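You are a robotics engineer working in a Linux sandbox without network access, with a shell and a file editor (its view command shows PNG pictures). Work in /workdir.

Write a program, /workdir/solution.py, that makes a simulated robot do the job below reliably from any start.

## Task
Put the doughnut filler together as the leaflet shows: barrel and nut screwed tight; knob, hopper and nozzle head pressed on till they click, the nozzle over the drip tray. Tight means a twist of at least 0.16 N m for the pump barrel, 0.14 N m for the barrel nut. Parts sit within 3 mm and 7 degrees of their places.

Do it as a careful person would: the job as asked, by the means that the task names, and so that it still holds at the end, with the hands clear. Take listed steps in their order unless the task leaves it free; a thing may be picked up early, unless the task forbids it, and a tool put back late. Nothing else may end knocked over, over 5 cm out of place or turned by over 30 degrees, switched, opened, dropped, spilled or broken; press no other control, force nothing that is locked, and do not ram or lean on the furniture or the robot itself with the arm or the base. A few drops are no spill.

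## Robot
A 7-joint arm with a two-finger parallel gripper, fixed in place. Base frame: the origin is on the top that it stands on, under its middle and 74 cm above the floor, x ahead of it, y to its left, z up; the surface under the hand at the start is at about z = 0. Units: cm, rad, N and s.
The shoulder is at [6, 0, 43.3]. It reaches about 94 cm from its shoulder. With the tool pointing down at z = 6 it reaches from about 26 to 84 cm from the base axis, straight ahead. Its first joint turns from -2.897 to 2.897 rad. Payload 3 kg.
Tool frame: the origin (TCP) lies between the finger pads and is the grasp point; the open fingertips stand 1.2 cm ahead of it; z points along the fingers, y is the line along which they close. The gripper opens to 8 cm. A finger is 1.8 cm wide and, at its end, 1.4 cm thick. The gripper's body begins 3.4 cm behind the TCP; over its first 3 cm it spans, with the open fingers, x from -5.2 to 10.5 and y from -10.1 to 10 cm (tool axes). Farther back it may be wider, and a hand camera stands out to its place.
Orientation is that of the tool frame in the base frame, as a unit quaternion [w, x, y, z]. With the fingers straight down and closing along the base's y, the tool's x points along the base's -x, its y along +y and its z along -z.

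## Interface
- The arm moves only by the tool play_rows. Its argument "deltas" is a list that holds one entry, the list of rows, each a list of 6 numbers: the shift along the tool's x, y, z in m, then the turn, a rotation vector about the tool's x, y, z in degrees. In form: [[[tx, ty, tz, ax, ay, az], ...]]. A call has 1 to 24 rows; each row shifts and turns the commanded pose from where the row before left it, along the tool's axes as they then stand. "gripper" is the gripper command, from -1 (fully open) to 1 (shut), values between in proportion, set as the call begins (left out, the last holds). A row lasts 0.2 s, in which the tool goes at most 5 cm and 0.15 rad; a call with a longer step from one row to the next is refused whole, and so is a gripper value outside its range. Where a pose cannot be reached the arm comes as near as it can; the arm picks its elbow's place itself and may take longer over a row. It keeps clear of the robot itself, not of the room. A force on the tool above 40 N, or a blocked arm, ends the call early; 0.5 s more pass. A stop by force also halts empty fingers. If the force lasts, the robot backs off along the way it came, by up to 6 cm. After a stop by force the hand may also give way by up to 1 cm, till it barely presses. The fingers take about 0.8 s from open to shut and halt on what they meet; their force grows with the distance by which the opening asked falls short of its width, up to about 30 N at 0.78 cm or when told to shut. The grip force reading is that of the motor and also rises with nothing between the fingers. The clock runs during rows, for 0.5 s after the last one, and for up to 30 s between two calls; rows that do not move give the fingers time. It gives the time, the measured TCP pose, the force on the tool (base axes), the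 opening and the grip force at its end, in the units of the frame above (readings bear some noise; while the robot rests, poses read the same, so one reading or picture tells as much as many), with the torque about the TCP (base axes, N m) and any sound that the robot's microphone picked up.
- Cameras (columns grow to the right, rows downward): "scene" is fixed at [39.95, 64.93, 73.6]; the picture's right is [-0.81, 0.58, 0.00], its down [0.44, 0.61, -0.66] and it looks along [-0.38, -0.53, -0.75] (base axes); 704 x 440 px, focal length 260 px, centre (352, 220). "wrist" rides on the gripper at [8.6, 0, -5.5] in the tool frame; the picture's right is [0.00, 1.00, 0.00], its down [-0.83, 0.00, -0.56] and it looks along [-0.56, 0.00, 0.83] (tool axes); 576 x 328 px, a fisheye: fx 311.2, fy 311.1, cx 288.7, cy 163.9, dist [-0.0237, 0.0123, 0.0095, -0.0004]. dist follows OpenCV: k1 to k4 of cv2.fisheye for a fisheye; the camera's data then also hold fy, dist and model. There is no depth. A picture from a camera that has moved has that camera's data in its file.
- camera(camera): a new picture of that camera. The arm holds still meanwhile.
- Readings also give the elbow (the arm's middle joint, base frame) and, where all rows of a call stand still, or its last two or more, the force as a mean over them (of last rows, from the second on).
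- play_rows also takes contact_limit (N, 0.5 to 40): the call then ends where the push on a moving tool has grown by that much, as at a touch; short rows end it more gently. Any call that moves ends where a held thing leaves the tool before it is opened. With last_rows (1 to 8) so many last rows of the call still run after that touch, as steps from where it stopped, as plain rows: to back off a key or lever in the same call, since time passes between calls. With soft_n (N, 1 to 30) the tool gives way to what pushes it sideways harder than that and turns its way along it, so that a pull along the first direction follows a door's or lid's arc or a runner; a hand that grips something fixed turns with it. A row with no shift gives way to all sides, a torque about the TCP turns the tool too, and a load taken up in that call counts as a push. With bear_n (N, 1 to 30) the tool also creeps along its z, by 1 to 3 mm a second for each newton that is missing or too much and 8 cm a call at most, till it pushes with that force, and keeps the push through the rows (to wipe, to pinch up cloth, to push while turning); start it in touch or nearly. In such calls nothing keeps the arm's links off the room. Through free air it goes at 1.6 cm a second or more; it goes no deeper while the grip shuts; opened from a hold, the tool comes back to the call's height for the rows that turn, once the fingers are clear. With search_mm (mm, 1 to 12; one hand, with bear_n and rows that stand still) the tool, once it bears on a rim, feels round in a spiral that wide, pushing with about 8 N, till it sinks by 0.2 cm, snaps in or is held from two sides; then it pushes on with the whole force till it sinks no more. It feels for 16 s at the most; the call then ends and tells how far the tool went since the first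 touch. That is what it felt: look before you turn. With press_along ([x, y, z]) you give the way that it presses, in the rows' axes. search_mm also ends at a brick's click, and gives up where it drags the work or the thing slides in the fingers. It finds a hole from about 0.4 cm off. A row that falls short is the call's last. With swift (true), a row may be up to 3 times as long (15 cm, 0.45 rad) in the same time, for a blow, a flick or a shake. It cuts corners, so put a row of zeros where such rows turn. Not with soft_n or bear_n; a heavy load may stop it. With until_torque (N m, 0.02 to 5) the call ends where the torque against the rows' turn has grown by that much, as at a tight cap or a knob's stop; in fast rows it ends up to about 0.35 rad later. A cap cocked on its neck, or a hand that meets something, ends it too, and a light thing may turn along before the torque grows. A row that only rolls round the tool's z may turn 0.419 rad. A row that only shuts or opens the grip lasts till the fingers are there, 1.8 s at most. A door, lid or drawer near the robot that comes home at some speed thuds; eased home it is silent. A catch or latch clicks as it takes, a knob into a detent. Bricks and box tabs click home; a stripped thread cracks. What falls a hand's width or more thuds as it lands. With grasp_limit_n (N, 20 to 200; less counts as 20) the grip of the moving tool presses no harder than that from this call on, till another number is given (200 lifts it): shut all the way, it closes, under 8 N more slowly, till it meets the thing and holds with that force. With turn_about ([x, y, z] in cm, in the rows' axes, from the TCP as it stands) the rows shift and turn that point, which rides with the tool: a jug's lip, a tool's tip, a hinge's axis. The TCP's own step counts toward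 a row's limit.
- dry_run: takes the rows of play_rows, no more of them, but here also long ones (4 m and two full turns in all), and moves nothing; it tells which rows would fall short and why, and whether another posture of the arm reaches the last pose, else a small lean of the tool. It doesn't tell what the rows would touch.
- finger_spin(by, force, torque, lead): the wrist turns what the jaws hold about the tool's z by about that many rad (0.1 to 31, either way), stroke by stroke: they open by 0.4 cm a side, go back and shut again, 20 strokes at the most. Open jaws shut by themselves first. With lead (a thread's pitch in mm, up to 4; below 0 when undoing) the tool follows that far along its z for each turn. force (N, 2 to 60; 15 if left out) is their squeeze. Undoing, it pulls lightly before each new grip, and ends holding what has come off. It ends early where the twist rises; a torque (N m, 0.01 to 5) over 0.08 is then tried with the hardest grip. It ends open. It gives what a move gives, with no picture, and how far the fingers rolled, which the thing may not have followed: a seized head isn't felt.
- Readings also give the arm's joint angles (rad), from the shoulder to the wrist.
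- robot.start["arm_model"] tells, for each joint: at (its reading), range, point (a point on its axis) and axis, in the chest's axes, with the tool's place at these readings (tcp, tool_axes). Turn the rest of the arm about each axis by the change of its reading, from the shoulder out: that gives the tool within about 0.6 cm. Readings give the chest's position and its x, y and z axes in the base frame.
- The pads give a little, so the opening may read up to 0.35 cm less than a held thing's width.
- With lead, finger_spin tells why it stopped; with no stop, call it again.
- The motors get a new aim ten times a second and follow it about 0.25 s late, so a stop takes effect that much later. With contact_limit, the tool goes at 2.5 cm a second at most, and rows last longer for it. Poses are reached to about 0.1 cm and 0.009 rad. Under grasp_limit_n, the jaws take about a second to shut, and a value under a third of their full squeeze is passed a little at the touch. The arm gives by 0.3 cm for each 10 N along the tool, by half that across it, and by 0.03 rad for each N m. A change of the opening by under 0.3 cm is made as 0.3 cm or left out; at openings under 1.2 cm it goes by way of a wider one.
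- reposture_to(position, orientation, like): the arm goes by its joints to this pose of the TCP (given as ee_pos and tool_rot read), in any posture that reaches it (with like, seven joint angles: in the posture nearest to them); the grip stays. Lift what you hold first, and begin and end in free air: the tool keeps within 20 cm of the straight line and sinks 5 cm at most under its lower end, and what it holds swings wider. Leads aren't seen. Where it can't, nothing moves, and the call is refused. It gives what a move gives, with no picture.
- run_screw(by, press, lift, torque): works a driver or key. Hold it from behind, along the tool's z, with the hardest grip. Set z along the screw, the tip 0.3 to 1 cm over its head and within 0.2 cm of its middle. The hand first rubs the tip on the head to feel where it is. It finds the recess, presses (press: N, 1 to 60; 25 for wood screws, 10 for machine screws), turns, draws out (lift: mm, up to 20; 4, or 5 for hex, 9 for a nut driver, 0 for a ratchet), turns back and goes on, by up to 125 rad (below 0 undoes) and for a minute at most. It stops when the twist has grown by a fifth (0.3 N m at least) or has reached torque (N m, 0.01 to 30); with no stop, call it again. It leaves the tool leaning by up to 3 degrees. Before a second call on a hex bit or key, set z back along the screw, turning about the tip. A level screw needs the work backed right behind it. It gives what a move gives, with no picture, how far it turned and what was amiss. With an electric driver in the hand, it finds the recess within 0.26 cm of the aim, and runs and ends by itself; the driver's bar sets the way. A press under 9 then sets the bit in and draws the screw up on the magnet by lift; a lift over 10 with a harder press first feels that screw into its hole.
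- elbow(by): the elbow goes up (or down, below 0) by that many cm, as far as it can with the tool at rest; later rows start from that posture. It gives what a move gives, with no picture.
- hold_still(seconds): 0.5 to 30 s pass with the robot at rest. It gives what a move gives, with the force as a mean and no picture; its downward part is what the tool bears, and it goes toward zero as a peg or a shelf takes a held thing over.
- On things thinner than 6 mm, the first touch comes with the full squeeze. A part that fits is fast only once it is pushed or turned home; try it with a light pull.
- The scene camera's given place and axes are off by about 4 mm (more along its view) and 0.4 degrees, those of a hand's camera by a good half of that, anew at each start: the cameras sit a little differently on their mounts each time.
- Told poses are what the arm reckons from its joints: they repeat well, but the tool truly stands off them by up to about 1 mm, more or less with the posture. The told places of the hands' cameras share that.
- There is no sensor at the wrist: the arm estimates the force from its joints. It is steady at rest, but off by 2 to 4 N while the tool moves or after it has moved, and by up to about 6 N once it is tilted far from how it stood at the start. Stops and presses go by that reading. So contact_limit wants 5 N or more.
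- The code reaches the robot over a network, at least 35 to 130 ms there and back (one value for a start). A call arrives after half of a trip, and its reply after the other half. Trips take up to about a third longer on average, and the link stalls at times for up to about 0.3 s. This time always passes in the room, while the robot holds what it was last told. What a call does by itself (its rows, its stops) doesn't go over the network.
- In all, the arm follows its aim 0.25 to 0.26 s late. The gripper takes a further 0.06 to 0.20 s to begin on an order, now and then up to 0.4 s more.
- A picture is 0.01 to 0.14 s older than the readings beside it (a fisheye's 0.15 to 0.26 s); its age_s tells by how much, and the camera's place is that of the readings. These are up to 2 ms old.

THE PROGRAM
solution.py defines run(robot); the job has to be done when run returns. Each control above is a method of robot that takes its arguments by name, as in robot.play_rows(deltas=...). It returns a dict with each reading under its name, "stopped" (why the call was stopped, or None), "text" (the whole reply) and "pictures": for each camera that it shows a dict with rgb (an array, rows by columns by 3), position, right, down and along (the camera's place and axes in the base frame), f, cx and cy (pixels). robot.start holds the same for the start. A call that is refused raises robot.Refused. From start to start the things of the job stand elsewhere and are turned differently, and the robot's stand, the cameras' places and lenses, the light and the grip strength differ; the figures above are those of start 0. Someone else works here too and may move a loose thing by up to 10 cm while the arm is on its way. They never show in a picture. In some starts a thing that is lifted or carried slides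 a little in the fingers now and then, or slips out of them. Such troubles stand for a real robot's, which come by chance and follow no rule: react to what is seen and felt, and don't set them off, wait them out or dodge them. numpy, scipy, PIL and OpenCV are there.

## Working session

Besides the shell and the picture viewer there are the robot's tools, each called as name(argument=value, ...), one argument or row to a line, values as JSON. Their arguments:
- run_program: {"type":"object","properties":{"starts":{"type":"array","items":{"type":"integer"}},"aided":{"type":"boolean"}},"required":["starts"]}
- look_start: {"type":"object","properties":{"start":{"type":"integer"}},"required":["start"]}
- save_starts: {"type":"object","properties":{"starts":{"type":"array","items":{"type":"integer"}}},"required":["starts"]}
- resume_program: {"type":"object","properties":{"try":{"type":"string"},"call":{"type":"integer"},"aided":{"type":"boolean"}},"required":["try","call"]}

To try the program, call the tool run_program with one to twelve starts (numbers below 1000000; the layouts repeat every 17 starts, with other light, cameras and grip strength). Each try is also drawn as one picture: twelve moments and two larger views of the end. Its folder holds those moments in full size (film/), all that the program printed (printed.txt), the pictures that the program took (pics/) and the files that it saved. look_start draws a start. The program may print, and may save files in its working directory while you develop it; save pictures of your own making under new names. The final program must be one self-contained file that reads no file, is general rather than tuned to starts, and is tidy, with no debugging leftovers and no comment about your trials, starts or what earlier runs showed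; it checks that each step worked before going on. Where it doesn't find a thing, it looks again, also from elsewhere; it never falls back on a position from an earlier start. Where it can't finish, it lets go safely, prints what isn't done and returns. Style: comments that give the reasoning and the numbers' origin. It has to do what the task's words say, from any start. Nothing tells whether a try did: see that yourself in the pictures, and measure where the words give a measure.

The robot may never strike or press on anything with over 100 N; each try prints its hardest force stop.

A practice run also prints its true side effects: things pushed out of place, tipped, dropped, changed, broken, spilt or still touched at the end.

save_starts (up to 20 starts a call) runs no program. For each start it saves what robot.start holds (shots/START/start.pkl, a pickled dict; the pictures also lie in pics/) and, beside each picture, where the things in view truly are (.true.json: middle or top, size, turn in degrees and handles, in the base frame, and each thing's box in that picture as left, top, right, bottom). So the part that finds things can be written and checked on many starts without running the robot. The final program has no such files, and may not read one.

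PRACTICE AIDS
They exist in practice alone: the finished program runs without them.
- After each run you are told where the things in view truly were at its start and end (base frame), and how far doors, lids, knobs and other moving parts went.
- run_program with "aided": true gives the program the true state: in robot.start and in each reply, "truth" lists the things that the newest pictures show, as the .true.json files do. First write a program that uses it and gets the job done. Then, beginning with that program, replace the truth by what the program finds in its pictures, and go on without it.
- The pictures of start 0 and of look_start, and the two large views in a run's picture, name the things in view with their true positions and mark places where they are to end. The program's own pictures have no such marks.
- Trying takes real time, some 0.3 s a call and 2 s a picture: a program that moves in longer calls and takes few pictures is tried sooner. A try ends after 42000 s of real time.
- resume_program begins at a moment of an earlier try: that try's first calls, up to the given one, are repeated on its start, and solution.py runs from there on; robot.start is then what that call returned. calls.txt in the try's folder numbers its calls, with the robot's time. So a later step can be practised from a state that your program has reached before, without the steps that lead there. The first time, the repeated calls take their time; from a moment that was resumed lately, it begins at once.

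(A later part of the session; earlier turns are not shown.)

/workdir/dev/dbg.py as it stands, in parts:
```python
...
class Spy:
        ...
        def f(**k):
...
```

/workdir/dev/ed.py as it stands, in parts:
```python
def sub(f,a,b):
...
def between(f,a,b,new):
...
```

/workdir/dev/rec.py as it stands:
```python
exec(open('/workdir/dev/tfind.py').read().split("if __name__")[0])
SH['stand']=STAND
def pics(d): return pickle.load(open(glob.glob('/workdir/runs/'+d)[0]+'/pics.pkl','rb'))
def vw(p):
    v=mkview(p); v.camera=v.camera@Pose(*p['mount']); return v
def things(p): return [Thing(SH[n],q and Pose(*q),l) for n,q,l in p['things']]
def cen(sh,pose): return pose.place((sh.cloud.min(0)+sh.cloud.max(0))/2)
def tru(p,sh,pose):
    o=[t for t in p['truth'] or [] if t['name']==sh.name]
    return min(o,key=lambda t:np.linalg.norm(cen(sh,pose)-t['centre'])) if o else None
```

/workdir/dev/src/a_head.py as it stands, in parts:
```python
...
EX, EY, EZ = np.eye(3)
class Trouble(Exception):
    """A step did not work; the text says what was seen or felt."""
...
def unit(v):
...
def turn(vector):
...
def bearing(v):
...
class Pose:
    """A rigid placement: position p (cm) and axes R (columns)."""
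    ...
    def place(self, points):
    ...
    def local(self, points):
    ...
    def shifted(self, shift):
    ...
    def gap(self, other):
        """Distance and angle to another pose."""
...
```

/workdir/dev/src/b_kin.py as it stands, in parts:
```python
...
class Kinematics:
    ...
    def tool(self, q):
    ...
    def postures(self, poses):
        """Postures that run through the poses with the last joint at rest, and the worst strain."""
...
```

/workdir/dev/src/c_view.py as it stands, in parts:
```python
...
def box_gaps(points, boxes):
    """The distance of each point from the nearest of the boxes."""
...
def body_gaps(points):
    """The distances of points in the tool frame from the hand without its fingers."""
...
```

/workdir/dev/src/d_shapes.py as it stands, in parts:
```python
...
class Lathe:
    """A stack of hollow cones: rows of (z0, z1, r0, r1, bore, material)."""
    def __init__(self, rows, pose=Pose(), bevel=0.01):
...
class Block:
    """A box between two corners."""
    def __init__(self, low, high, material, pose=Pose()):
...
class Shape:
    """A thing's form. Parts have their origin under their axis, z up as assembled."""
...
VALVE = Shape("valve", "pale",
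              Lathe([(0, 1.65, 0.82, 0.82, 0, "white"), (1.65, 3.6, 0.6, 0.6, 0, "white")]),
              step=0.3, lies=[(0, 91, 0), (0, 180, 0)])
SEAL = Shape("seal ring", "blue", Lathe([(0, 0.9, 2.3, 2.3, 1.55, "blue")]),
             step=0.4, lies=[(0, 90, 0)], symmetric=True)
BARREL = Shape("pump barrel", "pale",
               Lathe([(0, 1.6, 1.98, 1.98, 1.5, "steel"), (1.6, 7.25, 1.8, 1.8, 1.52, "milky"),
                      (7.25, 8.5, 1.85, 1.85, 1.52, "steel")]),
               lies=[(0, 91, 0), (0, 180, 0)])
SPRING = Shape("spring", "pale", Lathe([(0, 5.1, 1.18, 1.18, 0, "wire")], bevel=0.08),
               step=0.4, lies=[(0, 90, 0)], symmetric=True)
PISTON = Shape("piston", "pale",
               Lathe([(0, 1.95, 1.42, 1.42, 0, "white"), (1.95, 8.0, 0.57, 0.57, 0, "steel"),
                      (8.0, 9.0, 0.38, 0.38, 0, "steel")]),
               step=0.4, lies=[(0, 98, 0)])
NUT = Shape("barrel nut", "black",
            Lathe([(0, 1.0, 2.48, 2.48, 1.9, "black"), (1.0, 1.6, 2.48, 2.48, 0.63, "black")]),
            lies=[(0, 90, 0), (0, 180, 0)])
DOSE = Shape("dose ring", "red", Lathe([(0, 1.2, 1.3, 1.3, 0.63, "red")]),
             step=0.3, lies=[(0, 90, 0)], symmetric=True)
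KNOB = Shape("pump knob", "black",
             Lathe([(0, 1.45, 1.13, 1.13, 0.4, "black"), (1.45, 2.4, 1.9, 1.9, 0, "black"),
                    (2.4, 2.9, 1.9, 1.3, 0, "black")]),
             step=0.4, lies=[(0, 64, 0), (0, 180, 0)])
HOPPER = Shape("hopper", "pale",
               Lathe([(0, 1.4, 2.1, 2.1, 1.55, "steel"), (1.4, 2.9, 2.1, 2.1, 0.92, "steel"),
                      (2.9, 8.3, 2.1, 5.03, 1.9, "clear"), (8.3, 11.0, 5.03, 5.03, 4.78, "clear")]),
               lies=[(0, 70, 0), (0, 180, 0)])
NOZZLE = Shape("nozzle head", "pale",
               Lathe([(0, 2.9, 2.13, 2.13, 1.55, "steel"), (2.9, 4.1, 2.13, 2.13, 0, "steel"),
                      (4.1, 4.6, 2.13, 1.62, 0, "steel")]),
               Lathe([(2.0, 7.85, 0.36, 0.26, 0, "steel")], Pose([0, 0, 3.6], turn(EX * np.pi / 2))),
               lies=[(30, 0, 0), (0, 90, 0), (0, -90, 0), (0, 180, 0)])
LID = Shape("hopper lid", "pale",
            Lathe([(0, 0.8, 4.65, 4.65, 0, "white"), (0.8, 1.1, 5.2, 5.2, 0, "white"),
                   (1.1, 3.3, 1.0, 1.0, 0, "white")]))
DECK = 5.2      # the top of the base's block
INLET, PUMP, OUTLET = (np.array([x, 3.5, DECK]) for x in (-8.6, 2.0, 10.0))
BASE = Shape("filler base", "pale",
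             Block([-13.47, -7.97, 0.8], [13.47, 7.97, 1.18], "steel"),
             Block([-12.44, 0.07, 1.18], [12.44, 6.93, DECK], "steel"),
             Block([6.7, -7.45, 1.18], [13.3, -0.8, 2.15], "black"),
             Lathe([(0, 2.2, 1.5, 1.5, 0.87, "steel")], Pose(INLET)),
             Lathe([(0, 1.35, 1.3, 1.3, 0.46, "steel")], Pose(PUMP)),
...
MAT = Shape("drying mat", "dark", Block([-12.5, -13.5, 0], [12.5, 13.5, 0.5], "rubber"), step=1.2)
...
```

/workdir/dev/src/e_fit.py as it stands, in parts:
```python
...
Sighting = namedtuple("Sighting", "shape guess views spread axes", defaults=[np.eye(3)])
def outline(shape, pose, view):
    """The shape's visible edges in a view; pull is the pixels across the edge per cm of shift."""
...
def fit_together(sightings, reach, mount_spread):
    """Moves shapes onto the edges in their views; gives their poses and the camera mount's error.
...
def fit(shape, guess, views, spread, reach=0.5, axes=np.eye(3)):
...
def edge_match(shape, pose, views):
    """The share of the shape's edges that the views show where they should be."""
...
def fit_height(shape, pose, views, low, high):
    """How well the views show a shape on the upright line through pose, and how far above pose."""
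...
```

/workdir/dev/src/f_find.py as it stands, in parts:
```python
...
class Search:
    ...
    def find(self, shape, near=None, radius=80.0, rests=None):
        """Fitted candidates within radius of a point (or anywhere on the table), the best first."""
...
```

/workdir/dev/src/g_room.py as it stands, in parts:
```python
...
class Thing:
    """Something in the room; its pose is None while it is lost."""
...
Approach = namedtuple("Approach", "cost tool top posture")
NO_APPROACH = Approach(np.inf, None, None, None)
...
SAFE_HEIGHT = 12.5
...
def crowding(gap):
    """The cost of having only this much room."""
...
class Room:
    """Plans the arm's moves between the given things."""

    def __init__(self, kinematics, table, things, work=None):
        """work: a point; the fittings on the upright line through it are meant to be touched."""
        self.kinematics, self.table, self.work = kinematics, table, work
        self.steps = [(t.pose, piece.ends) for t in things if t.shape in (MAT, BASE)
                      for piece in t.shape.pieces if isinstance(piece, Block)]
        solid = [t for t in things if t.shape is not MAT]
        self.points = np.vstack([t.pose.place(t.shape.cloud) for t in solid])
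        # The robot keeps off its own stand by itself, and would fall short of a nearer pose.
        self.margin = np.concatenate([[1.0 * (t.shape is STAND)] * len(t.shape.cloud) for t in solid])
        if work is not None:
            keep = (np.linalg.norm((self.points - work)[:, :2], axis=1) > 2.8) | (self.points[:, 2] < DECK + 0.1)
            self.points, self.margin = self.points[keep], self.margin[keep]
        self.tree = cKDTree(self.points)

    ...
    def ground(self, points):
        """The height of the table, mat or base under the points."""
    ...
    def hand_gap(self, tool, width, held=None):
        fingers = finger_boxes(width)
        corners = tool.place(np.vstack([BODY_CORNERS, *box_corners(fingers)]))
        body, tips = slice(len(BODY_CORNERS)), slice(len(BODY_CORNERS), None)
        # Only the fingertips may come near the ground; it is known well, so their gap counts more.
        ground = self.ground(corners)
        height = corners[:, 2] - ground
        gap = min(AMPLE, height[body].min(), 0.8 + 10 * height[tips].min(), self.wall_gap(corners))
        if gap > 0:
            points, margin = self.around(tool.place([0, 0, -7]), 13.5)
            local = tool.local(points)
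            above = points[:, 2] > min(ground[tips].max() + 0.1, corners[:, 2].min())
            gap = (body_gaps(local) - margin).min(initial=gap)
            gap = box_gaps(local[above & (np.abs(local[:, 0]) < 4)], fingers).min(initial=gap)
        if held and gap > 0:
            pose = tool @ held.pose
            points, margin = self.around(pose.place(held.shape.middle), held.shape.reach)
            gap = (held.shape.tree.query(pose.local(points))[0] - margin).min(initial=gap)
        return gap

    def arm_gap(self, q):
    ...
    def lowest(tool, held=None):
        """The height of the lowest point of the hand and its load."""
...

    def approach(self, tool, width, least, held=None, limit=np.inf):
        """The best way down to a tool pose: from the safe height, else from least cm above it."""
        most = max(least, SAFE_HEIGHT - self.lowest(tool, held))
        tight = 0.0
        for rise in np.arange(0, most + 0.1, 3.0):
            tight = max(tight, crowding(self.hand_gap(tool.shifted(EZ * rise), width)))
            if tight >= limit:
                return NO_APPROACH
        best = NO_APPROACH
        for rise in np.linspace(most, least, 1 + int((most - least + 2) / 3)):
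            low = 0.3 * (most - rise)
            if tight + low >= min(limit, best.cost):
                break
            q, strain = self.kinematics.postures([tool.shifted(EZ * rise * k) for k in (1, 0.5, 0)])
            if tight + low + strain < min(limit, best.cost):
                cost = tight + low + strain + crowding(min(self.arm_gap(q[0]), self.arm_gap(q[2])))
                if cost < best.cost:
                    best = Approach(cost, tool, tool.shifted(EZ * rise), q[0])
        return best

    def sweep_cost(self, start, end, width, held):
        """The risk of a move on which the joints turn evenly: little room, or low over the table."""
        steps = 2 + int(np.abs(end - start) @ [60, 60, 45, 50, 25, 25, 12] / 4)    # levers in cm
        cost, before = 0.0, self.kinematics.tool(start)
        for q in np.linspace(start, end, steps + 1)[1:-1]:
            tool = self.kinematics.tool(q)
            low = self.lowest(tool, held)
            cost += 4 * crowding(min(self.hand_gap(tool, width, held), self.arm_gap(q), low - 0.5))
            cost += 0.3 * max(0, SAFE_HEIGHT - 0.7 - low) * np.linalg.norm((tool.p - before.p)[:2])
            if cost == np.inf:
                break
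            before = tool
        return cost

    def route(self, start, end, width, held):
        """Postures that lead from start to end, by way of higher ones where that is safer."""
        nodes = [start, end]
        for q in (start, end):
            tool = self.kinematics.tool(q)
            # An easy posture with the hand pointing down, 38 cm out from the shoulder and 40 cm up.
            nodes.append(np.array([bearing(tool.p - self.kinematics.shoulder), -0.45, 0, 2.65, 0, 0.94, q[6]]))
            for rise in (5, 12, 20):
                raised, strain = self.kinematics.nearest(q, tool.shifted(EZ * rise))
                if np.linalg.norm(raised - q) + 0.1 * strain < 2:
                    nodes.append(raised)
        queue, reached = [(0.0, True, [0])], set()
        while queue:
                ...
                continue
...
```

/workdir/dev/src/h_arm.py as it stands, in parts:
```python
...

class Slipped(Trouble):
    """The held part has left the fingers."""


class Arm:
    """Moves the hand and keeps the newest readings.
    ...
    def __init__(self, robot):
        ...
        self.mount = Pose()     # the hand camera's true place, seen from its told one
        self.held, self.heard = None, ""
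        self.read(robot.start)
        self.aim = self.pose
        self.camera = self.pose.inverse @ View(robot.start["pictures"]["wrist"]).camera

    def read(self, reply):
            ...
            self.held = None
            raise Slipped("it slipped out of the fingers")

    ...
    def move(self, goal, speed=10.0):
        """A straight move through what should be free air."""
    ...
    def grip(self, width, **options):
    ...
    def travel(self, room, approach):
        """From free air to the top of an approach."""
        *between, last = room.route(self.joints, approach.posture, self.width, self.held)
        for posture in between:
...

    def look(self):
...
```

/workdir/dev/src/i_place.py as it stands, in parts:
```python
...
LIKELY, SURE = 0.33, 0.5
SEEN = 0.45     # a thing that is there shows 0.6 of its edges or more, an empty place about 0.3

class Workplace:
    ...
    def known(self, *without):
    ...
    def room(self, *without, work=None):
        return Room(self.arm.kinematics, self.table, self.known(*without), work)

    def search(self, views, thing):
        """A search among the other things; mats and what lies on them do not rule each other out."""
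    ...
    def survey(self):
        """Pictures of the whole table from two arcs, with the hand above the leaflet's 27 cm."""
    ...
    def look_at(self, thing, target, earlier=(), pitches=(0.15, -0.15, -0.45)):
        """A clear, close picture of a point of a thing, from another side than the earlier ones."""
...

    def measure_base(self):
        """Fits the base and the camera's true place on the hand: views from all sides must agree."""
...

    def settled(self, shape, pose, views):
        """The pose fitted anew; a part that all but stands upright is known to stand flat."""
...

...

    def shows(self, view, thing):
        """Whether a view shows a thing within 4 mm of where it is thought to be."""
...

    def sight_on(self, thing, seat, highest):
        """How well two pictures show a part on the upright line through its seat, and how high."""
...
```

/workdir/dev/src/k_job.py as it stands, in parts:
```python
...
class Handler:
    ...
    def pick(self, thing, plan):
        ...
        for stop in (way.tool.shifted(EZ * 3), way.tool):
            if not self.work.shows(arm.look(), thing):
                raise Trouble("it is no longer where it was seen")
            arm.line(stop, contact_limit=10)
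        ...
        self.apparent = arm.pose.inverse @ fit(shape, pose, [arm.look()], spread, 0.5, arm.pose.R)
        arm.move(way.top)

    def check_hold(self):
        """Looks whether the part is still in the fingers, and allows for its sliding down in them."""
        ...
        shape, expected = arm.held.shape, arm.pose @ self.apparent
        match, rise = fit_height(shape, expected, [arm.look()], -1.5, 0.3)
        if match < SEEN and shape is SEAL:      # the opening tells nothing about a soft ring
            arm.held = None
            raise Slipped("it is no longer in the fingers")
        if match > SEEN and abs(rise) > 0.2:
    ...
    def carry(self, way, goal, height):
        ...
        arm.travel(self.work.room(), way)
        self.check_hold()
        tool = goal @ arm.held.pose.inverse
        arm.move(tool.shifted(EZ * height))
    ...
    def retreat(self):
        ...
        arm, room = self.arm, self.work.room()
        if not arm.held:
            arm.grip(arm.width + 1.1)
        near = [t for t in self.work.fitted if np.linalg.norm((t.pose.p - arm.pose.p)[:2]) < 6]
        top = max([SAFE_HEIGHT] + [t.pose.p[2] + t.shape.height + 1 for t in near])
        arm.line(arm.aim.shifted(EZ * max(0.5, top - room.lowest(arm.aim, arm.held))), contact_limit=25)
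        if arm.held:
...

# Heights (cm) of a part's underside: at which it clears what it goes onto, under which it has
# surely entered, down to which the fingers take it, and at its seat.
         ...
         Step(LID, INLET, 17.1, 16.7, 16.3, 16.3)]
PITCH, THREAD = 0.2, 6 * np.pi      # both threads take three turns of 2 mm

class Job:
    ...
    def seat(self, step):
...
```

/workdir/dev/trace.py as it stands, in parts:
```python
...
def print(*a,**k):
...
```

```bash
cd /workdir && cat dev/src/e_fit.py dev/src/f_find.py; for r in 2 3 4; do grep sight runs/021_start$r/log.txt | awk '{for(i=1;i<=NF;i++) if($i ~ /^err/){printf "%s %s/%s; ", substr($(i-3),1,4),$(i-2),$(i-1)}}'; echo; done
```

```text
# ------------------------------------------------- fitting shapes to edges

Outline = namedtuple("Outline", "points uv normals pull")
# spread: how far (cm, rad) the guess may plausibly be off along and about the axes.
Sighting = namedtuple("Sighting", "shape guess views spread axes", defaults=[np.eye(3)])


def outline(shape, pose, view):
    """The shape's visible edges in a view; pull is the pixels across the edge per cm of shift."""
    step = np.clip(3 / view.scale(pose.place(shape.middle)), shape.reach / 60, 0.5)
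    points, tangents = shape.edges(pose.local(view.camera.p), step)
    points, tangents = pose.place(points), tangents @ pose.R.T
    uv = view.project(points)
    slope = (view.project(points[:, None] + 0.01 * np.eye(3)) - uv[:, None]) / 0.01
    normals = unit(np.einsum("nk,nkj->nj", tangents, slope))[:, ::-1] * [1, -1]
    keep = sample(view.open, uv[:, None] + normals[:, None] * [[-2], [2]]).min(1) > 0.99
    for screen in view.screens:
        keep &= screen.shape.in_sight(screen.pose.local(points), screen.pose.local(view.camera.p))
    return Outline(points[keep], uv[keep], normals[keep], np.einsum("nkj,nj->nk", slope, normals)[keep])


def fit_together(sightings, reach, mount_spread):
    """Moves shapes onto the edges in their views; gives their poses and the camera mount's error.

    Each model edge is drawn toward the picture's edges under a bell that narrows from reach
    (cm) to a pixel, so that near edges win over strong ones.
    """
    poses, mount = [s.guess for s in sightings], Pose()
    prior = np.diag(1 / np.square(np.concatenate([s.spread for s in sightings] + [mount_spread])))
    told = {view: view.camera for s in sightings for view in s.views}
    total = np.zeros(len(prior))
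    for width in (reach, reach / 2, reach / 5, 0):
        lines = []
        for k, (s, pose) in enumerate(zip(sightings, poses)):
            middle, unknowns = pose.place(s.shape.middle), np.r_[6 * k:6 * k + 6, -6:0]
            for view in s.views:
                edge = outline(s.shape, pose, view)
                sigma = max(1.0, width * view.scale(middle) / 1.5)
                offsets = np.arange(-3 * sigma - 2, 3 * sigma + 2.1, 0.5 if sigma < 3 else 1.0)
                energy = view.edge_energy(edge.uv, edge.normals, offsets)
                if sigma > 1.5:     # while the bell is wide, all clear edges count alike
                    energy = energy / (1 + energy / 0.06 ** 2)
                pull = edge.pull @ view.camera.R
                J = np.hstack([edge.pull @ s.axes, np.cross(edge.points - middle, edge.pull) @ s.axes,
                               -pull, -np.cross(view.camera.local(edge.points), pull)])
                lines.append((unknowns, J, offsets, energy * (offsets[1] - offsets[0]), sigma))
        move = np.zeros(len(prior))
        for _ in range(7):
            A, b = prior.copy(), -prior @ total
            for unknowns, J, offsets, energy, sigma in lines:
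                share = energy * np.exp(-0.5 * ((offsets - (J @ move[unknowns])[:, None]) / sigma) ** 2)
                mass = share.sum(1) + 1e-12
                # Contrast under 4 % a pixel may be grain; neighbours err alike, so count a third.
                weighted = J.T * (mass / (mass + 0.04 ** 2) / (3 * sigma ** 2))
                A[np.ix_(unknowns, unknowns)] += weighted @ J
                b[unknowns] += weighted @ (share @ offsets / mass)
            move = np.linalg.solve(A, b)
        total += move
        poses = [pose.turned(turn(s.axes @ m[3:]), pose.place(s.shape.middle)).shifted(s.axes @ m[:3])
                 for s, pose, m in zip(sightings, poses, move.reshape(-1, 6))]
        mount = mount @ Pose(move[-6:-3], turn(move[-3:]))
        for view, camera in told.items():
            view.camera = camera @ mount
    for view, camera in told.items():
        view.camera = camera
    return poses, mount


def fit(shape, guess, views, spread, reach=0.5, axes=np.eye(3)):
    return fit_together([Sighting(shape, guess, views, spread, axes)], reach, [1e-6] * 6)[0][0]


def edge_match(shape, pose, views):
    """The share of the shape's edges that the views show where they should be."""
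    found = [np.zeros(1)]
    for view in views:
        edge = outline(shape, pose, view)
        energy = view.edge_energy(edge.uv, edge.normals, np.array([-0.7, 0, 0.7])).max(1)
        found.append(ramp(np.sqrt(energy), 0.015, 0.06))
    return np.concatenate(found).mean()


def fit_height(shape, pose, views, low, high):
    """How well the views show a shape on the upright line through pose, and how far above pose."""
    rises = sorted(np.arange(low, high + 0.05, 0.1), key=lambda z: -edge_match(shape, pose.shifted(EZ * z), views))
    fits = [fit(shape, pose.shifted(EZ * z), views, [0.015, 0.015, 0.2, 0.003, 0.003, 0.02], 0.25)
            for z in [0.0, *rises[:4]]]
    return max((edge_match(shape, f, views), f.p[2] - pose.p[2]) for f in fits)


# ---------------------------------------------------------- finding things

Found = namedtuple("Found", "score pose")
SLICE = 1.5     # height of a layer of the search grid


def grid(low, high, cell):
    """Points of the table's plane between two corners."""
    x, y = np.meshgrid(np.arange(low[0], high[0], cell), np.arange(low[1], high[1], cell), indexing="ij")
    return np.stack([x, y, 0.0 * x], -1)


class Table:
    """The rectangle round the wood that the views show at z = 0."""

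    def __init__(self, view):
        self.points = grid([-65, -110], [125, 110], 1.0)    # all that the arm reaches, and a little more
        self.wood = np.zeros(self.points.shape[:2], bool)
        self.add(view)

    def add(self, view):
        self.wood |= sample(view.colours["wood"] * view.open, view.project(self.points)) > 0.6
        wood = cv2.morphologyEx(self.wood.astype(np.uint8), cv2.MORPH_OPEN, np.ones((3, 3)))
        count, labels, stats, _ = cv2.connectedComponentsWithStats(grown(wood, 2))
        if count < 2:
            raise Trouble("no table is in sight")
        top = (labels == 1 + np.argmax(stats[1:, cv2.CC_STAT_AREA])) & (wood > 0)
        middle, size, degrees = cv2.minAreaRect(self.points[top][:, :2].astype(np.float32))
        self.pose, self.half = Pose([*middle, 0], turn(EZ * np.radians(degrees))), np.array(size) / 2
        self.border = divided(self.pose.place(np.array([[1, 1, 0], [1, -1, 0], [-1, -1, 0], [-1, 1, 0]])
                                              * [*(self.half - 1.5), 0]), 30)

    def room(self, points):
        """How far inside the table's edge the points are."""
        return (self.half - np.abs(self.pose.local(points)[..., :2])).min(-1)


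class Search:
    """Looks for shapes in what the views show of the table beside the things already known."""

    def __init__(self, views, table, known):
        self.views, self.table = views, table
        self.unclaimed = {v: v.open * v.region([table.border], convex=False) for v in views}
        for shape, pose in known:
            self.claim(shape, pose)

    def claim(self, shape, pose):
        for view in self.views:
            margin = min(8, 1 + 0.3 * view.scale(pose.place(shape.middle)))
            self.unclaimed[view] = self.unclaimed[view] * (1 - grown(view.silhouette(shape, pose), margin))

    def colour_at(self, colour, points):
        """How much of this colour the views agree on at the points: high inside a thing."""
        total = np.zeros(points.shape[:-1] + (2,))
        for view, mask in self.unclaimed.items():
            total += sample(np.dstack([view.colours[colour] * mask, mask]), view.project(points))
        return total[..., 0] / (total[..., 1] + 0.2)

    def guesses(self, shape, rests, near, radius):
        """Resting poses in which the shape is filled with its colour, with little of it around."""
        cell = max(0.4, shape.reach / 11)
        pad = shape.reach + 5 * cell + 1
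        plane = grid(near - radius - pad, near + radius + pad, cell)
        inside = (self.table.room(plane) > 1) & (np.linalg.norm((plane - near)[..., :2], axis=-1) < radius)
        tinted = np.zeros(inside.shape, bool)
        coarse = inside & (np.indices(inside.shape) % 2 == 0).all(0)
        tinted[coarse] = self.colour_at(shape.colour, plane[coarse] + EZ * min(4, shape.height * 0.6)) > 0.25
        spots = np.argwhere(inside & (grown(tinted, 4) > 0))
        if not len(spots):
            return []
        layers = (np.arange(2 * shape.reach // SLICE + 1) + 0.6) * SLICE
        layers = layers[layers < max(np.ptp(shape.cloud @ R[2]) for R in rests) + SLICE]
        volume, needed = np.zeros(inside.shape + layers.shape, np.float32), grown(tinted, pad / cell + 4) > 0
        volume[needed] = self.colour_at(shape.colour, plane[needed][:, None] + EZ * layers[:, None])
        poses = []
        for rest in rests:
            core, halo = self.stencil(shape, rest, cell)
            yaws = [0.0] if shape.round and abs(rest[2, 2]) > 0.99 else spaced(0, 2 * np.pi, 2 * cell / shape.reach)
            scores = []
            for yaw in yaws:
                means = []
                for points in (core, halo):
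                    cells = np.floor(points @ turn(EZ * yaw).T / [cell, cell, SLICE] + [0.5, 0.5, 0]).astype(int)
                    steps = np.array(volume.strides) // volume.itemsize
                    means.append(volume.ravel()[(spots @ steps[:2])[:, None] + cells @ steps].mean(1))
                scores.append(means[0] - means[1])
            scores, places = np.array(scores), plane[tuple(spots.T)]
            floor = max(0.06, 0.4 * scores.max())
            for _ in range(5 if len(yaws) == 1 else 8):
                i, j = np.unravel_index(scores.argmax(), scores.shape)
                if scores[i, j] < floor:
                    break
                poses.append(shape.resting(turn(EZ * yaws[i]) @ rest, places[j] + 0.25 * EZ * (shape.reach < 10)))
                scores[np.ix_(np.abs(wrap(yaws - np.float64(yaws[i]))) < 0.7,
                              np.linalg.norm(places - places[j], axis=1) < 4 * cell)] = 0
        return poses

    @staticmethod
    def stencil(shape, rest, cell):
        """Points in a resting shape, and points beside it."""
        chance = np.random.default_rng(0)
        body = shape.resting(rest, np.zeros(3)).place(shape.cloud)
        coloured = (shape.materials != "black") | (shape.colour == "black")
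        halo = chance.choice(body, 1500) + heading(chance.uniform(0, 2 * np.pi, 1500)) * (0.4 + 2 * cell)
        halo = halo[cKDTree(body[:, :2]).query(halo[:, :2])[0] > 2 * cell]
        halo = np.vstack([halo[:60], body[~coloured][::12]])
        return chance.choice(body[coloured], 80) * [0.85, 0.85, 0.95], halo

    def showing(self, shape, pose, most=5):
        """The nearest views that show most of the shape."""
        points = pose.place(shape.cloud[::7])
        share = {v: sample(v.open if shape.reach > 10 else m, v.project(points)).mean() for v, m in self.unclaimed.items()}
        ranked = sorted(self.views, key=lambda v: -share[v] * v.scale(pose.p))
        return [v for v in ranked[:most] if share[v] > 0.35]

    def score(self, shape, pose):
        """0 to 1: the edges are where they should be, the colour is right and ends at the outline."""
        views, inner, outer = self.showing(shape, pose), [], []
        coloured = (shape.materials != "black") | (shape.colour == "black")
        for view in views:
            colour, mask = view.colours[shape.colour], view.silhouette(shape, pose)
            seen = shape.cloud[coloured & shape.in_sight(shape.cloud, pose.local(view.camera.p))]
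            uv = view.project(pose.place(seen))
            inner.append(sample(colour * self.unclaimed[view], uv).sum() / (sample(self.unclaimed[view], uv).sum() + 1))
            band = (grown(mask, 2 + 0.5 * view.scale(pose.p)) - grown(mask, 1)) * self.unclaimed[view]
            outer.append((colour * band).sum() / (band.sum() + 1))
        if not views:
            return 0.0
        return edge_match(shape, pose, views) * np.sqrt(max(0, np.mean(inner) * (1 - np.mean(outer))))

    def refine(self, shape, guess, reach=0.8):
        """Fits a guess; parts may lean on a mat's edge, the big things lie flat."""
        lean, lift = (0.08, 0.3) if shape.reach < 10 else (0.003, 0.1)
        views = self.showing(shape, guess)
        pose = fit(shape, guess, views, [reach, reach, lift, lean, lean, 0.3], reach) if views else guess
        return Found(self.score(shape, pose), pose)

    def find(self, shape, near=None, radius=80.0, rests=None):
        """Fitted candidates within radius of a point (or anywhere on the table), the best first."""
        near = self.table.pose.p if near is None else near
        guesses = self.guesses(shape, rests or shape.rests, near, radius)
        found = [self.refine(shape, guess, max(0.8, shape.reach / 7)) for guess in guesses]
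        found.sort(key=lambda f: -f.score)
        return sorted([max(f, self.refine(shape, f.pose, 0.5), key=lambda f: f.score) for f in found[:3]] + found[3:],
                      key=lambda f: -f.score)


valv 0.93/0.10; valv 0.90/-0.09; ring 0.98/1.77; ring 1.00/1.84; barr 0.76/0.57; spri 0.76/-0.37; pist 0.86/0.08; nut 0.93/0.74; ring 0.97/0.17; knob 0.60/0.12; hopp 0.66/0.37; hopp 0.71/0.32; head 0.82/0.15; lid 0.82/0.19; 
valv 0.69/0.03; valv 0.68/0.07; ring 0.93/1.65; ring 0.97/-0.01; ring 0.98/1.75; barr 0.76/0.61; spri 0.64/-0.16; pist 0.80/0.07; nut 0.94/0.70; ring 0.97/0.12; knob 0.71/0.23; hopp 0.62/0.41; head 0.83/0.17; lid 0.84/0.21; 
valv 0.79/0.01; valv 0.86/0.01; ring 0.98/1.64; ring 1.00/1.83; barr 0.82/0.56; spri 0.88/-0.26; pist 0.89/0.13; nut 0.92/0.67; ring 0.96/0.03; knob 0.65/0.15; hopp 0.63/0.34; head 0.79/0.11; lid 0.82/0.13; 
```

```bash
cd /workdir && sed -n '88,199p' dev/src/d_shapes.py
```

```text
    def faces(self):
        """The six faces' borders, finely divided since the fisheye bends them."""
        corners = box_corners(self.ends[None])[0]
        return [divided(corners[CORNERS[:, k] == side][[0, 1, 3, 2]]) for k in range(3) for side in (0, 1)]

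    def blocks(self, points):
        return ((points > self.ends[0]) & (points < self.ends[1])).all(-1)

    def surface(self, step):
        lines = [np.linspace(a, b, 2 + int((b - a) / step)) for a, b in self.ends.T]
        points = np.stack(np.meshgrid(*lines), -1).reshape(-1, 3)
        return [(points[~self.blocks(points)], self.material)]


class Shape:
    """A thing's form. Parts have their origin under their axis, z up as assembled."""

    def __init__(self, name, colour, *pieces, step=0.5, lies=(), symmetric=False):
        """lies: the turns (degrees) from upright in which it also rests; symmetric: ends alike."""
        self.name, self.colour, self.pieces, self.symmetric = name, colour, pieces, symmetric
        self.round = len(pieces) == 1 and isinstance(pieces[0], Lathe)
        self.rests = [turn(np.radians(vector)) for vector in [(0, 0, 0), *lies]]
        self.faces = [piece.pose.place(face) for piece in pieces for face in piece.faces()]
        patches = [(piece.pose.place(points), material)
                   for piece in pieces for points, material in piece.surface(step)]
        self.cloud = np.vstack([points for points, _ in patches])
        self.materials = np.concatenate([[material] * len(points) for points, material in patches])
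        self.tree = cKDTree(self.cloud)
        self.height = self.cloud[:, 2].max()
        self.middle = EZ * self.height / 2
        self.reach = np.linalg.norm(self.cloud - self.middle, axis=1).max()

    def resting(self, R, spot):
        """The pose, turned by R, that has the middle over spot and the lowest point at its height."""
        return Pose(spot - (R @ self.middle) * [1, 1, 0] - EZ * (self.cloud @ R[2]).min(), R)

    def in_sight(self, points, eye):
        """Which of these points of the shape its own matter leaves visible from eye."""
        way = np.geomspace(0.18, 2 * self.reach, 22)[:, None]
        rays = points[:, None] + unit(eye - points)[:, None] * way
        return ~np.any([piece.blocks(piece.pose.local(rays)).any(1) for piece in self.pieces], 0)

    def edges(self, eye, step):
        points, tangents = [], []
        for piece in self.pieces:
            p, t = piece.edges(piece.pose.local(eye), step)
            points.append(piece.pose.place(p))
            tangents.append(t @ piece.pose.R.T)
        points, tangents = np.vstack(points), np.vstack(tangents)
        seen = self.in_sight(points, eye)
        return points[seen], tangents[seen]


# All sizes (cm) were measured in close pictures of the hand's camera.
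VALVE = Shape("valve", "pale",
              Lathe([(0, 1.65, 0.82, 0.82, 0, "white"), (1.65, 3.6, 0.6, 0.6, 0, "white")]),
              step=0.3, lies=[(0, 91, 0), (0, 180, 0)])
SEAL = Shape("seal ring", "blue", Lathe([(0, 0.9, 2.3, 2.3, 1.55, "blue")]),
             step=0.4, lies=[(0, 90, 0)], symmetric=True)
BARREL = Shape("pump barrel", "pale",
               Lathe([(0, 1.6, 1.98, 1.98, 1.5, "steel"), (1.6, 7.25, 1.8, 1.8, 1.52, "milky"),
                      (7.25, 8.5, 1.85, 1.85, 1.52, "steel")]),
               lies=[(0, 91, 0), (0, 180, 0)])
SPRING = Shape("spring", "pale", Lathe([(0, 5.1, 1.18, 1.18, 0, "wire")], bevel=0.08),
               step=0.4, lies=[(0, 90, 0)], symmetric=True)
PISTON = Shape("piston", "pale",
               Lathe([(0, 1.95, 1.42, 1.42, 0, "white"), (1.95, 8.0, 0.57, 0.57, 0, "steel"),
                      (8.0, 9.0, 0.38, 0.38, 0, "steel")]),
               step=0.4, lies=[(0, 98, 0)])
NUT = Shape("barrel nut", "black",
            Lathe([(0, 1.0, 2.48, 2.48, 1.9, "black"), (1.0, 1.6, 2.48, 2.48, 0.63, "black")]),
            lies=[(0, 90, 0), (0, 180, 0)])
DOSE = Shape("dose ring", "red", Lathe([(0, 1.2, 1.3, 1.3, 0.63, "red")]),
             step=0.3, lies=[(0, 90, 0)], symmetric=True)
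KNOB = Shape("pump knob", "black",
             Lathe([(0, 1.45, 1.13, 1.13, 0.4, "black"), (1.45, 2.4, 1.9, 1.9, 0, "black"),
                    (2.4, 2.9, 1.9, 1.3, 0, "black")]),
             step=0.4, lies=[(0, 64, 0), (0, 180, 0)])
HOPPER = Shape("hopper", "pale",
               Lathe([(0, 1.4, 2.1, 2.1, 1.55, "steel"), (1.4, 2.9, 2.1, 2.1, 0.92, "steel"),
                      (2.9, 8.3, 2.1, 5.03, 1.9, "clear"), (8.3, 11.0, 5.03, 5.03, 4.78, "clear")]),
               lies=[(0, 70, 0), (0, 180, 0)])
NOZZLE = Shape("nozzle head", "pale",
               Lathe([(0, 2.9, 2.13, 2.13, 1.55, "steel"), (2.9, 4.1, 2.13, 2.13, 0, "steel"),
                      (4.1, 4.6, 2.13, 1.62, 0, "steel")]),
               Lathe([(2.0, 7.85, 0.36, 0.26, 0, "steel")], Pose([0, 0, 3.6], turn(EX * np.pi / 2))),
               lies=[(30, 0, 0), (0, 90, 0), (0, -90, 0), (0, 180, 0)])
LID = Shape("hopper lid", "pale",
            Lathe([(0, 0.8, 4.65, 4.65, 0, "white"), (0.8, 1.1, 5.2, 5.2, 0, "white"),
                   (1.1, 3.3, 1.0, 1.0, 0, "white")]))

DECK = 5.2      # the top of the base's block
INLET, PUMP, OUTLET = (np.array([x, 3.5, DECK]) for x in (-8.6, 2.0, 10.0))
BASE = Shape("filler base", "pale",
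             Block([-13.47, -7.97, 0.8], [13.47, 7.97, 1.18], "steel"),
             Block([-12.44, 0.07, 1.18], [12.44, 6.93, DECK], "steel"),
             Block([6.7, -7.45, 1.18], [13.3, -0.8, 2.15], "black"),
             Lathe([(0, 2.2, 1.5, 1.5, 0.87, "steel")], Pose(INLET)),
             Lathe([(0, 1.35, 1.3, 1.3, 0.46, "steel")], Pose(PUMP)),
             Lathe([(0, 2.2, 1.5, 1.5, 0.87, "steel")], Pose(OUTLET)), step=0.8)
LEAFLET = Shape("leaflet", "pale",
                Block([-21, 0, 0], [21, 0.3, 30.2], "white", Pose([0, -9.65, 0.2], turn(-EX * 0.52))),
                Block([-21, -9.4, 0], [21, 9.65, 0.2], "white"), step=1.2)
MAT = Shape("drying mat", "dark", Block([-12.5, -13.5, 0], [12.5, 13.5, 0.5], "rubber"), step=1.2)
# The robot's own stand in the base frame: pedestal, plate, and the camera pole on its corner.
STAND = Shape("stand", "black",
              Lathe([(0, 7.5, 12.5, 12.5, 0, "steel"), (7.5, 20, 10, 10, 0, "white")]),
              Block([-21, -13.5, 7.3], [14.2, 21.5, 10], "black"),
              Lathe([(10, 12, 4.5, 4.5, 0, "black"), (12, 75, 2.6, 2.6, 0, "black")], Pose([-17.5, 17, 0])),
              step=1.5)
```

```bash
cd /workdir && cat > /tmp/a.py <<'E'
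exec(open('/workdir/dev/rec.py').read())
for r in (2,3,4):
  o=[]
  for p in pics(f'021_start{r}'):
    if p['tag']!='check_hold': continue
    v=vw(p); th=things(p); b=th[2]; tool=Pose(p['p'],p['R'])
    if np.linalg.norm((tool.p-b.pose.p)[:2])>16: continue
    v.screens=[t for t in th if t.pose and t is not b and t.shape is not MAT]+[Thing(SH[p['held'][0]],tool@Pose(*p['held'][1:]))]
    res=[]
    for d in ([0,0,0],[1.5,1,0],[-4,3,0]):
        g=b.pose.shifted(np.array(d)); f=fit(BASE,g,[v],[0.3,0.3,0.01,0.003,0.003,0.02],0.4); res.append('%d/%d'%(100*edge_match(BASE,f,[v]),100*f.gap(g)[0]))
    o.append(p['held'][0][-4:]+' '+' '.join(res))
  print('; '.join(o))
E
python3 /tmp/a.py
```

```text
alve 83/10 38/79 29/15; alve 81/6 27/68 18/15; ring 82/7 25/69 22/24; ring 87/5 24/54 22/10; rrel 72/10 21/54 28/19; ring 79/14 26/26 40/8; ston 89/5 34/76 36/18;  nut 70/14 28/74 30/13; ring 92/1 26/51 35/58; knob 92/1 34/66 39/24; pper 51/16 20/54 33/40; head 81/6 28/59 18/23;  lid 54/24 24/29 18/62
alve 81/5 17/7 15/33; alve 81/10 33/89 10/46; ring 82/3 19/7 15/28; ring 68/12 28/18 9/24; rrel 82/7 16/32 16/57; ring 89/8 22/13 14/11; ston 89/10 39/64 13/59;  nut 79/20 34/59 12/48; ring 84/4 26/9 7/58; knob 86/3 43/64 28/33; pper 74/9 46/67 19/15; head 76/6 22/9 19/55;  lid 49/11 28/100 10/92
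alve 78/9 18/35 19/50; alve 91/29 20/103 37/63; ring 74/8 18/33 20/46; ring 76/12 24/32 34/71; rrel 87/1 29/50 31/45; ring 91/2 31/50 32/41; ston 90/7 29/55 32/36;  nut 82/14 25/42 32/39; ring 90/2 30/42 36/43; knob 84/19 45/65 30/49; pper 78/6 42/72 40/70; head 85/9 30/55 29/37;  lid 49/14 18/32 17/26
```

```bash
cd /workdir && cat dev/ed.py dev/mk.py && cat > /tmp/e.py <<'E'
exec(open('/workdir/dev/ed.py').read())
sub('d','''STAND = Shape("stand", "black",
              Lathe([(0, 7.5, 12.5, 12.5, 0, "steel"), (7.5, 20, 10, 10, 0, "white")]),
              Block([-21, -13.5, 7.3], [14.2, 21.5, 10], "black"),
''','''PLATE = Block([-21, -13.5, 7.3], [14.2, 21.5, 10], "black")
STAND = Shape("stand", "black", PLATE,
              Lathe([(0, 7.5, 12.5, 12.5, 0, "steel"), (7.5, 20, 10, 10, 0, "white")]),
''')
sub('g','''    def __init__(self, kinematics, table, things, work=None):''','''    def __init__(self, arm, table, things, work=None):''')
sub('g','''self.kinematics, self.table, self.work = kinematics, table, work''','''self.kinematics, self.failed, self.table, self.work = arm.kinematics, arm.failed, table, work''')
sub('g','''        # The robot keeps off its own stand by itself, and would fall short of a nearer pose.
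        self.margin = np.concatenate([[1.0 *''','''        # The robot keeps 1.3 cm off its own stand by itself, and would fall short of a nearer pose.
        self.margin = np.concatenate([[1.3 *''')
sub('g','''            above = points[:, 2] > min(ground[tips].max() + 0.1, corners[:, 2].min())
            gap = (body_gaps(local) - margin).min(initial=gap)
            gap = box_gaps(local[above & (np.abs(local[:, 0]) < 4)], fingers).min(initial=gap)
''','''            near = (np.abs(local[:, 0]) < 4) & (points[:, 2] > min(ground[tips].max() + 0.1, corners[:, 2].min()))
            gap = (body_gaps(local) - margin).min(initial=gap)
            gap = (box_gaps(local[near], fingers) - margin[near]).min(initial=gap)
''')
between('g','    def approach(self','    def sweep_cost','''    def approach(self, tool, width, least, held=None, limit=np.inf):
        """The best way down to a tool pose: from the safe height, else from least cm above it."""
        outward = (tool.p - np.clip(tool.p, *PLATE.ends)) * [1, 1, 0]
        slant = 0.4 * unit(outward) * (np.linalg.norm(outward) < 4.5 and tool.p[2] < DECK)

        def raised(rise):       # beside the robot's plate, all but the last 3 cm slant away from it
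            return tool.shifted(EZ * rise + slant * max(0, rise - 3))

        most = max(least, SAFE_HEIGHT - self.lowest(tool, held))
        risk = 4.0 * sum(np.less(tool.gap(pose), (1.5, 0.4)).all() for pose in self.failed)
        tight = 0.0
        for rise in np.arange(0, most + 0.1, 3.0):
            tight = max(tight, crowding(self.hand_gap(raised(rise), width)))
            if risk + tight >= limit:
                return NO_APPROACH
        best = NO_APPROACH
        for rise in np.linspace(most, least, 1 + int((most - least + 2) / 3)):
            cost = risk + tight + 0.3 * (most - rise)
            if cost >= min(limit, best.cost):
                break
            q, strain = self.kinematics.postures([raised(rise), raised(rise / 2), tool])
            if cost + strain < min(limit, best.cost):
                cost += strain + crowding(min(self.arm_gap(q[0]), self.arm_gap(q[2])))
                if cost < best.cost:
                    best = Approach(cost, tool, raised(rise), q[0])
        return best

''')
sub('h','''class Slipped(Trouble):
    """The held part has left the fingers."""


''','')
sub('h','raise Slipped(','raise Trouble(')
sub('h','''        self.held, self.heard = None, ""
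        self.read(robot.start)
        self.aim = self.pose
''','''        self.held, self.heard = None, ""
        self.failed = []        # tool poses that led to trouble: a second try goes about it otherwise
        self.read(robot.start)
        self.aim = self.errand = self.pose
''')
sub('h','''        *between, last = room.route(''','''        self.errand = approach.tool
        *between, last = room.route(''')
sub('g','''            nodes.append(np.array([bearing(tool.p - self.kinematics.shoulder), -0.45, 0, 2.65, 0, 0.94, q[6]]))
''','''            nodes.append(np.array([bearing(tool.p - self.kinematics.shoulder), -0.45, 0, 2.65, 0, 0.94, q[6]]))
            if abs(q[4]) > 1.5:     # a wrist that is turned over needs more height to turn back
                nodes.append(np.r_[nodes[-1][0], -0.3, 0, 2.2, q[4:]])
''')
sub('i','Room(self.arm.kinematics, self.table','Room(self.arm, self.table')
between('i','    def measure_base','    def settled','''    def move_base(self, pose):
        shift = pose @ self.base.pose.inverse
        for thing in [self.base, *self.fitted]:
            thing.pose = shift @ thing.pose

    def measure_base(self):
        """Fits the base and the camera's true place on the hand: views from all sides must agree."""
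        base, views = self.base, []
        for i in range(6):
            port = base.pose.place((INLET, PUMP, OUTLET)[i % 3])
            views.append(self.look_at(base, port, views, (0.2, -0.1) if i % 2 else (-0.3, 0)))
            views[-1].screens = self.fitted
        for reach in (0.8, 0.3):
            flat = Pose(base.pose.p * [1, 1, 0], turn(EZ * bearing(base.pose.R[:, 0])))
            sighting = Sighting(BASE, flat, views, [0.5, 0.5, 0.005, 1e-4, 1e-4, 0.03])
            (pose,), error = fit_together([sighting], reach, [0.3] * 3 + [0.005] * 3)
            self.move_base(pose)
            self.arm.mount = self.arm.mount @ error
            for view in views:
                view.camera = view.camera @ error

    def check_base(self):
        """Makes sure that the base has not been moved; else finds and measures it anew."""
        base, views = self.base, []
        for port in (INLET, OUTLET):
            views.append(self.look_at(base, base.pose.place(port), views))
        if not self.shows(views, base, 0.2):
            found = self.search(self.survey(), base).find(BASE, base.pose.p, 15)
            if not found:
                raise Trouble("the filler base is nowhere to be seen")
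            self.move_base(found[0].pose)
            self.measure_base()

''')
between('i','    def shows','    def sight_on','''    def shows(self, views, thing, within=0.4):
        """Whether the views show a thing within so many cm of where it is thought to be."""
        arm, shape = self.arm, thing.shape
        in_hand = [Thing(arm.held.shape, arm.pose @ arm.held.pose)] if arm.held else []
        for view in views:
            view.screens = [t for t in self.known(thing) if t.shape is not MAT] + in_hand
        if sum(len(outline(shape, thing.pose, view).points) for view in views) < 20:
            return True     # hidden from here, so nothing speaks against it
        pose = fit(shape, thing.pose, views, [0.3, 0.3, 0.01, 0.003, 0.003, 0.02], 0.4)
        return edge_match(shape, pose, views) > SEEN and pose.gap(thing.pose)[0] < within

''')
sub('i','''SEEN = 0.45     # a thing that is there shows 0.6 of its edges or more, an empty place about 0.3''','''SEEN = 0.42     # a thing that is there shows 0.5 of its edges or more, an empty place about 0.3''')
# ---- handler
sub('k','self.work.shows(arm.look(), thing)','self.work.shows([arm.look()], thing)')
sub('k','''        arm.move(way.top)

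    def check_hold(self):''','''        arm.move(way.top)

    def check_hold(self, view):''')
sub('k','fit_height(shape, expected, [arm.look()], -1.5, 0.3)','fit_height(shape, expected, [view], -1.5, 0.3)')
sub('k','raise Slipped("it is no longer','raise Trouble("it is no longer')
sub('k','''        self.check_hold()
        tool = goal''','''        view = arm.look()
        self.check_hold(view)
        if goal.p[2] >= DECK - 0.1 and not self.work.shows([view], self.work.base, 0.6):
            raise Trouble("the filler is not where it was")
        tool = goal''')
sub('k','''        if not arm.held:
            arm.grip(arm.width + 1.1)
''','''        if not arm.held:
            arm.grip(arm.width + 1.1)
            if self.thing and not self.thing.pose:      # a lost part is first sought under the hand
                self.thing.pose = Pose(arm.pose.p * [1, 1, 0])
''')
between('k','# Heights (cm) of a part','PITCH, THREAD','''# Heights (cm) of a part's underside, measured by touch: at which it clears what it goes onto,
# under which it has surely entered, down to which the fingers take it, the highest at which it is
# seen when let go there (the spring's coils look alike one turn up), and at its seat.
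Step = namedtuple("Step", "shape port clear entered lowest left seat")
STEPS = [Step(VALVE, INLET, 7.4, 6.3, 5.2, 5.65, 5.2),
         Step(VALVE, OUTLET, 7.4, 6.3, 5.2, 5.65, 5.2),
         Step(SEAL, INLET, 8.8, 7.9, 7.0, 8.2, 5.2),
         Step(SEAL, OUTLET, 8.8, 7.9, 7.0, 8.2, 5.2),
         Step(BARREL, PUMP, 6.55, 6.2, 5.85, 6.3, 5.25),
         Step(SPRING, PUMP, 13.75, 12.0, 10.9, 8.3, 6.45),
         Step(PISTON, PUMP, 13.75, 12.3, 11.5, 12.1, 11.5),
         Step(NUT, PUMP, 20.5, 14.2, 13.3, 13.9, 12.7),
         Step(DOSE, PUMP, 20.5, 18.0, 16.9, 14.8, 14.3),
         Step(KNOB, PUMP, 20.5, 20.1, 19.65, 20.3, 19.5),
         Step(HOPPER, INLET, 8.8, 6.9, 6.3, 7.1, 6.1),
         Step(NOZZLE, OUTLET, 8.8, 7.1, 6.8, 7.2, 6.1),
         Step(LID, INLET, 17.1, 16.7, 16.3, 16.8, 16.3)]
''')
E
python3 /tmp/e.py; ./al 021_start3 336 409 | awk '{$2="";print}' | sed -e "s/{'gripper': \([-0-9.]\{3,5\}\)[^}]*}/g\1/; s/p\[[^]]*\]//; s/t[0-9.]* //" | tail -42 | tr '\n' '|' | sed 's/  */ /g'
```

```text
def sub(f,a,b):
    import glob
    f=glob.glob('/workdir/dev/src/'+f+'*')[0]; s=open(f).read(); assert s.count(a)==1,(f,s.count(a),a); open(f,'w').write(s.replace(a,b))
def between(f,a,b,new):
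    import glob
    f=glob.glob('/workdir/dev/src/'+f+'*')[0]; s=open(f).read(); assert s.count(a)==1,(f,s.count(a),a); i=s.index(a); j=s.index(b,i+1) if b else len(s); open(f,'w').write(s[:i]+new+s[j:])
"""usage: mk.py [extra.py]  -> solution.py from src (+ extra)"""
import glob,sys
s=''.join(open(f).read() for f in sorted(glob.glob('/workdir/dev/src/*.py')))
for f in sys.argv[1:]: s+='\n'+(sys.stdin.read() if f=='-' else open(f).read())
open('/workdir/solution.py','w').write(s.rstrip()+'\n'); compile(s,'solution.py','exec')
368 -0.55} F[-0.7,3.2,-1.2] Mz-0.27 w6.25/0|369 F[-1.7,0.4,-2.6] Mz0.02 w6.25/0|370 F[-0.9,0.2,-2.4] Mz-0.06 w6.25/0|371 1.0,'grasp_limit_n': 20} F[-7.0,3.0,0.1] Mz-0.11 w4.95/18|372 F[-6.2,0.5,-1.5] Mz-0.14 w4.95/18|373 -0.55} F[-0.9,2.9,-1.5] Mz-0.16 w6.25/0|374 F[-2.4,1.5,-1.4] Mz0.04 w6.25/0|375 F[-1.8,0.8,-2.0] Mz-0.02 w6.25/0|376 1.0,'grasp_limit_n': 20} F[-8.6,2.5,-0.6] Mz-0.05 w4.88/18|377 F[-7.4,1.7,0.1] Mz-0.07 w4.88/17|378 F[-8.3,3.7,-2.1] Mz0.24 w4.88/17|379 F[-6.1,0.3,-1.3] Mz0.17 w4.87/17|380 F[-8.2,1.8,-2.1] Mz0.11 w4.87/17|381 F[-7.8,1.2,-0.7] Mz0.03 w4.87/18|382 F[-5.4,0.2,-0.3] Mz0.05 w4.87/18|383 F[-6.0,-1.2,-1.1] Mz0.04 w4.88/18|384 F[-5.8,-0.9,-0.9] Mz0.06 w4.88/17|385 F[-6.0,-0.8,-2.2] Mz0.27 w4.88/17|386 F[-6.2,0.1,-2.3] Mz0.16 w4.87/18|387 F[-8.2,2.4,-1.6] Mz0.16 w4.87/17|388 F[-7.1,0.5,-1.4] Mz0.15 w4.87/17|389 F[-6.1,0.6,-2.1] Mz0.06 w4.87/17|390 F[-7.0,0.7,-1.9] Mz-0.03 w4.87/18|391 F[-7.1,1.6,-2.4] Mz0.04 w4.87/18|392 F[-5.1,3.2,-0.7] Mz0.09 w4.87/17|393 F[-4.7,1.9,-1.8] Mz0.06 w4.87/18|394 F[-4.8,0.9,-1.9] Mz0.02 w4.87/17|395 F[-3.6,-1.1,-2.3] Mz0.06 w4.86/17|396 F[-3.1,-0.4,-2.3] Mz0.0 w4.86/17|397 F[-4.3,0.1,-1.5] Mz0.05 w4.86/16|398 F[-5.3,-0.4,-1.4] Mz0.05 w4.85/17|399 F[-6.2,-0.3,-1.1] Mz0.03 w4.85/17|400 F[-4.9,-0.1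,-1.4] Mz0.08 w4.85/16|401 F[-4.9,1.2,-1.5] Mz0.17 w4.85/17|402 F[-6.5,-0.7,-0.7] Mz-0.08 w4.82/16|403 F[-5.7,0.3,-0.8] Mz0.12 w4.82/16|404 F[-5.3,-0.2,-1.1] Mz0.16 w4.82/16|405 F[-5.3,-0.1,-1.0] Mz0.14 w4.82/16|406 F[-6.4,-1.2,-2.0] Mz0.15 w4.81/16|407 F[-4.9,-0.2,-2.4] Mz0.55 w4.82/16|408 -0.55} F[-2.4,4.7,-2.6] Mz-0.15 w6.22/0|409 F[-1.4,0.0,-2.0] Mz-0.11 w6.22/0|
```

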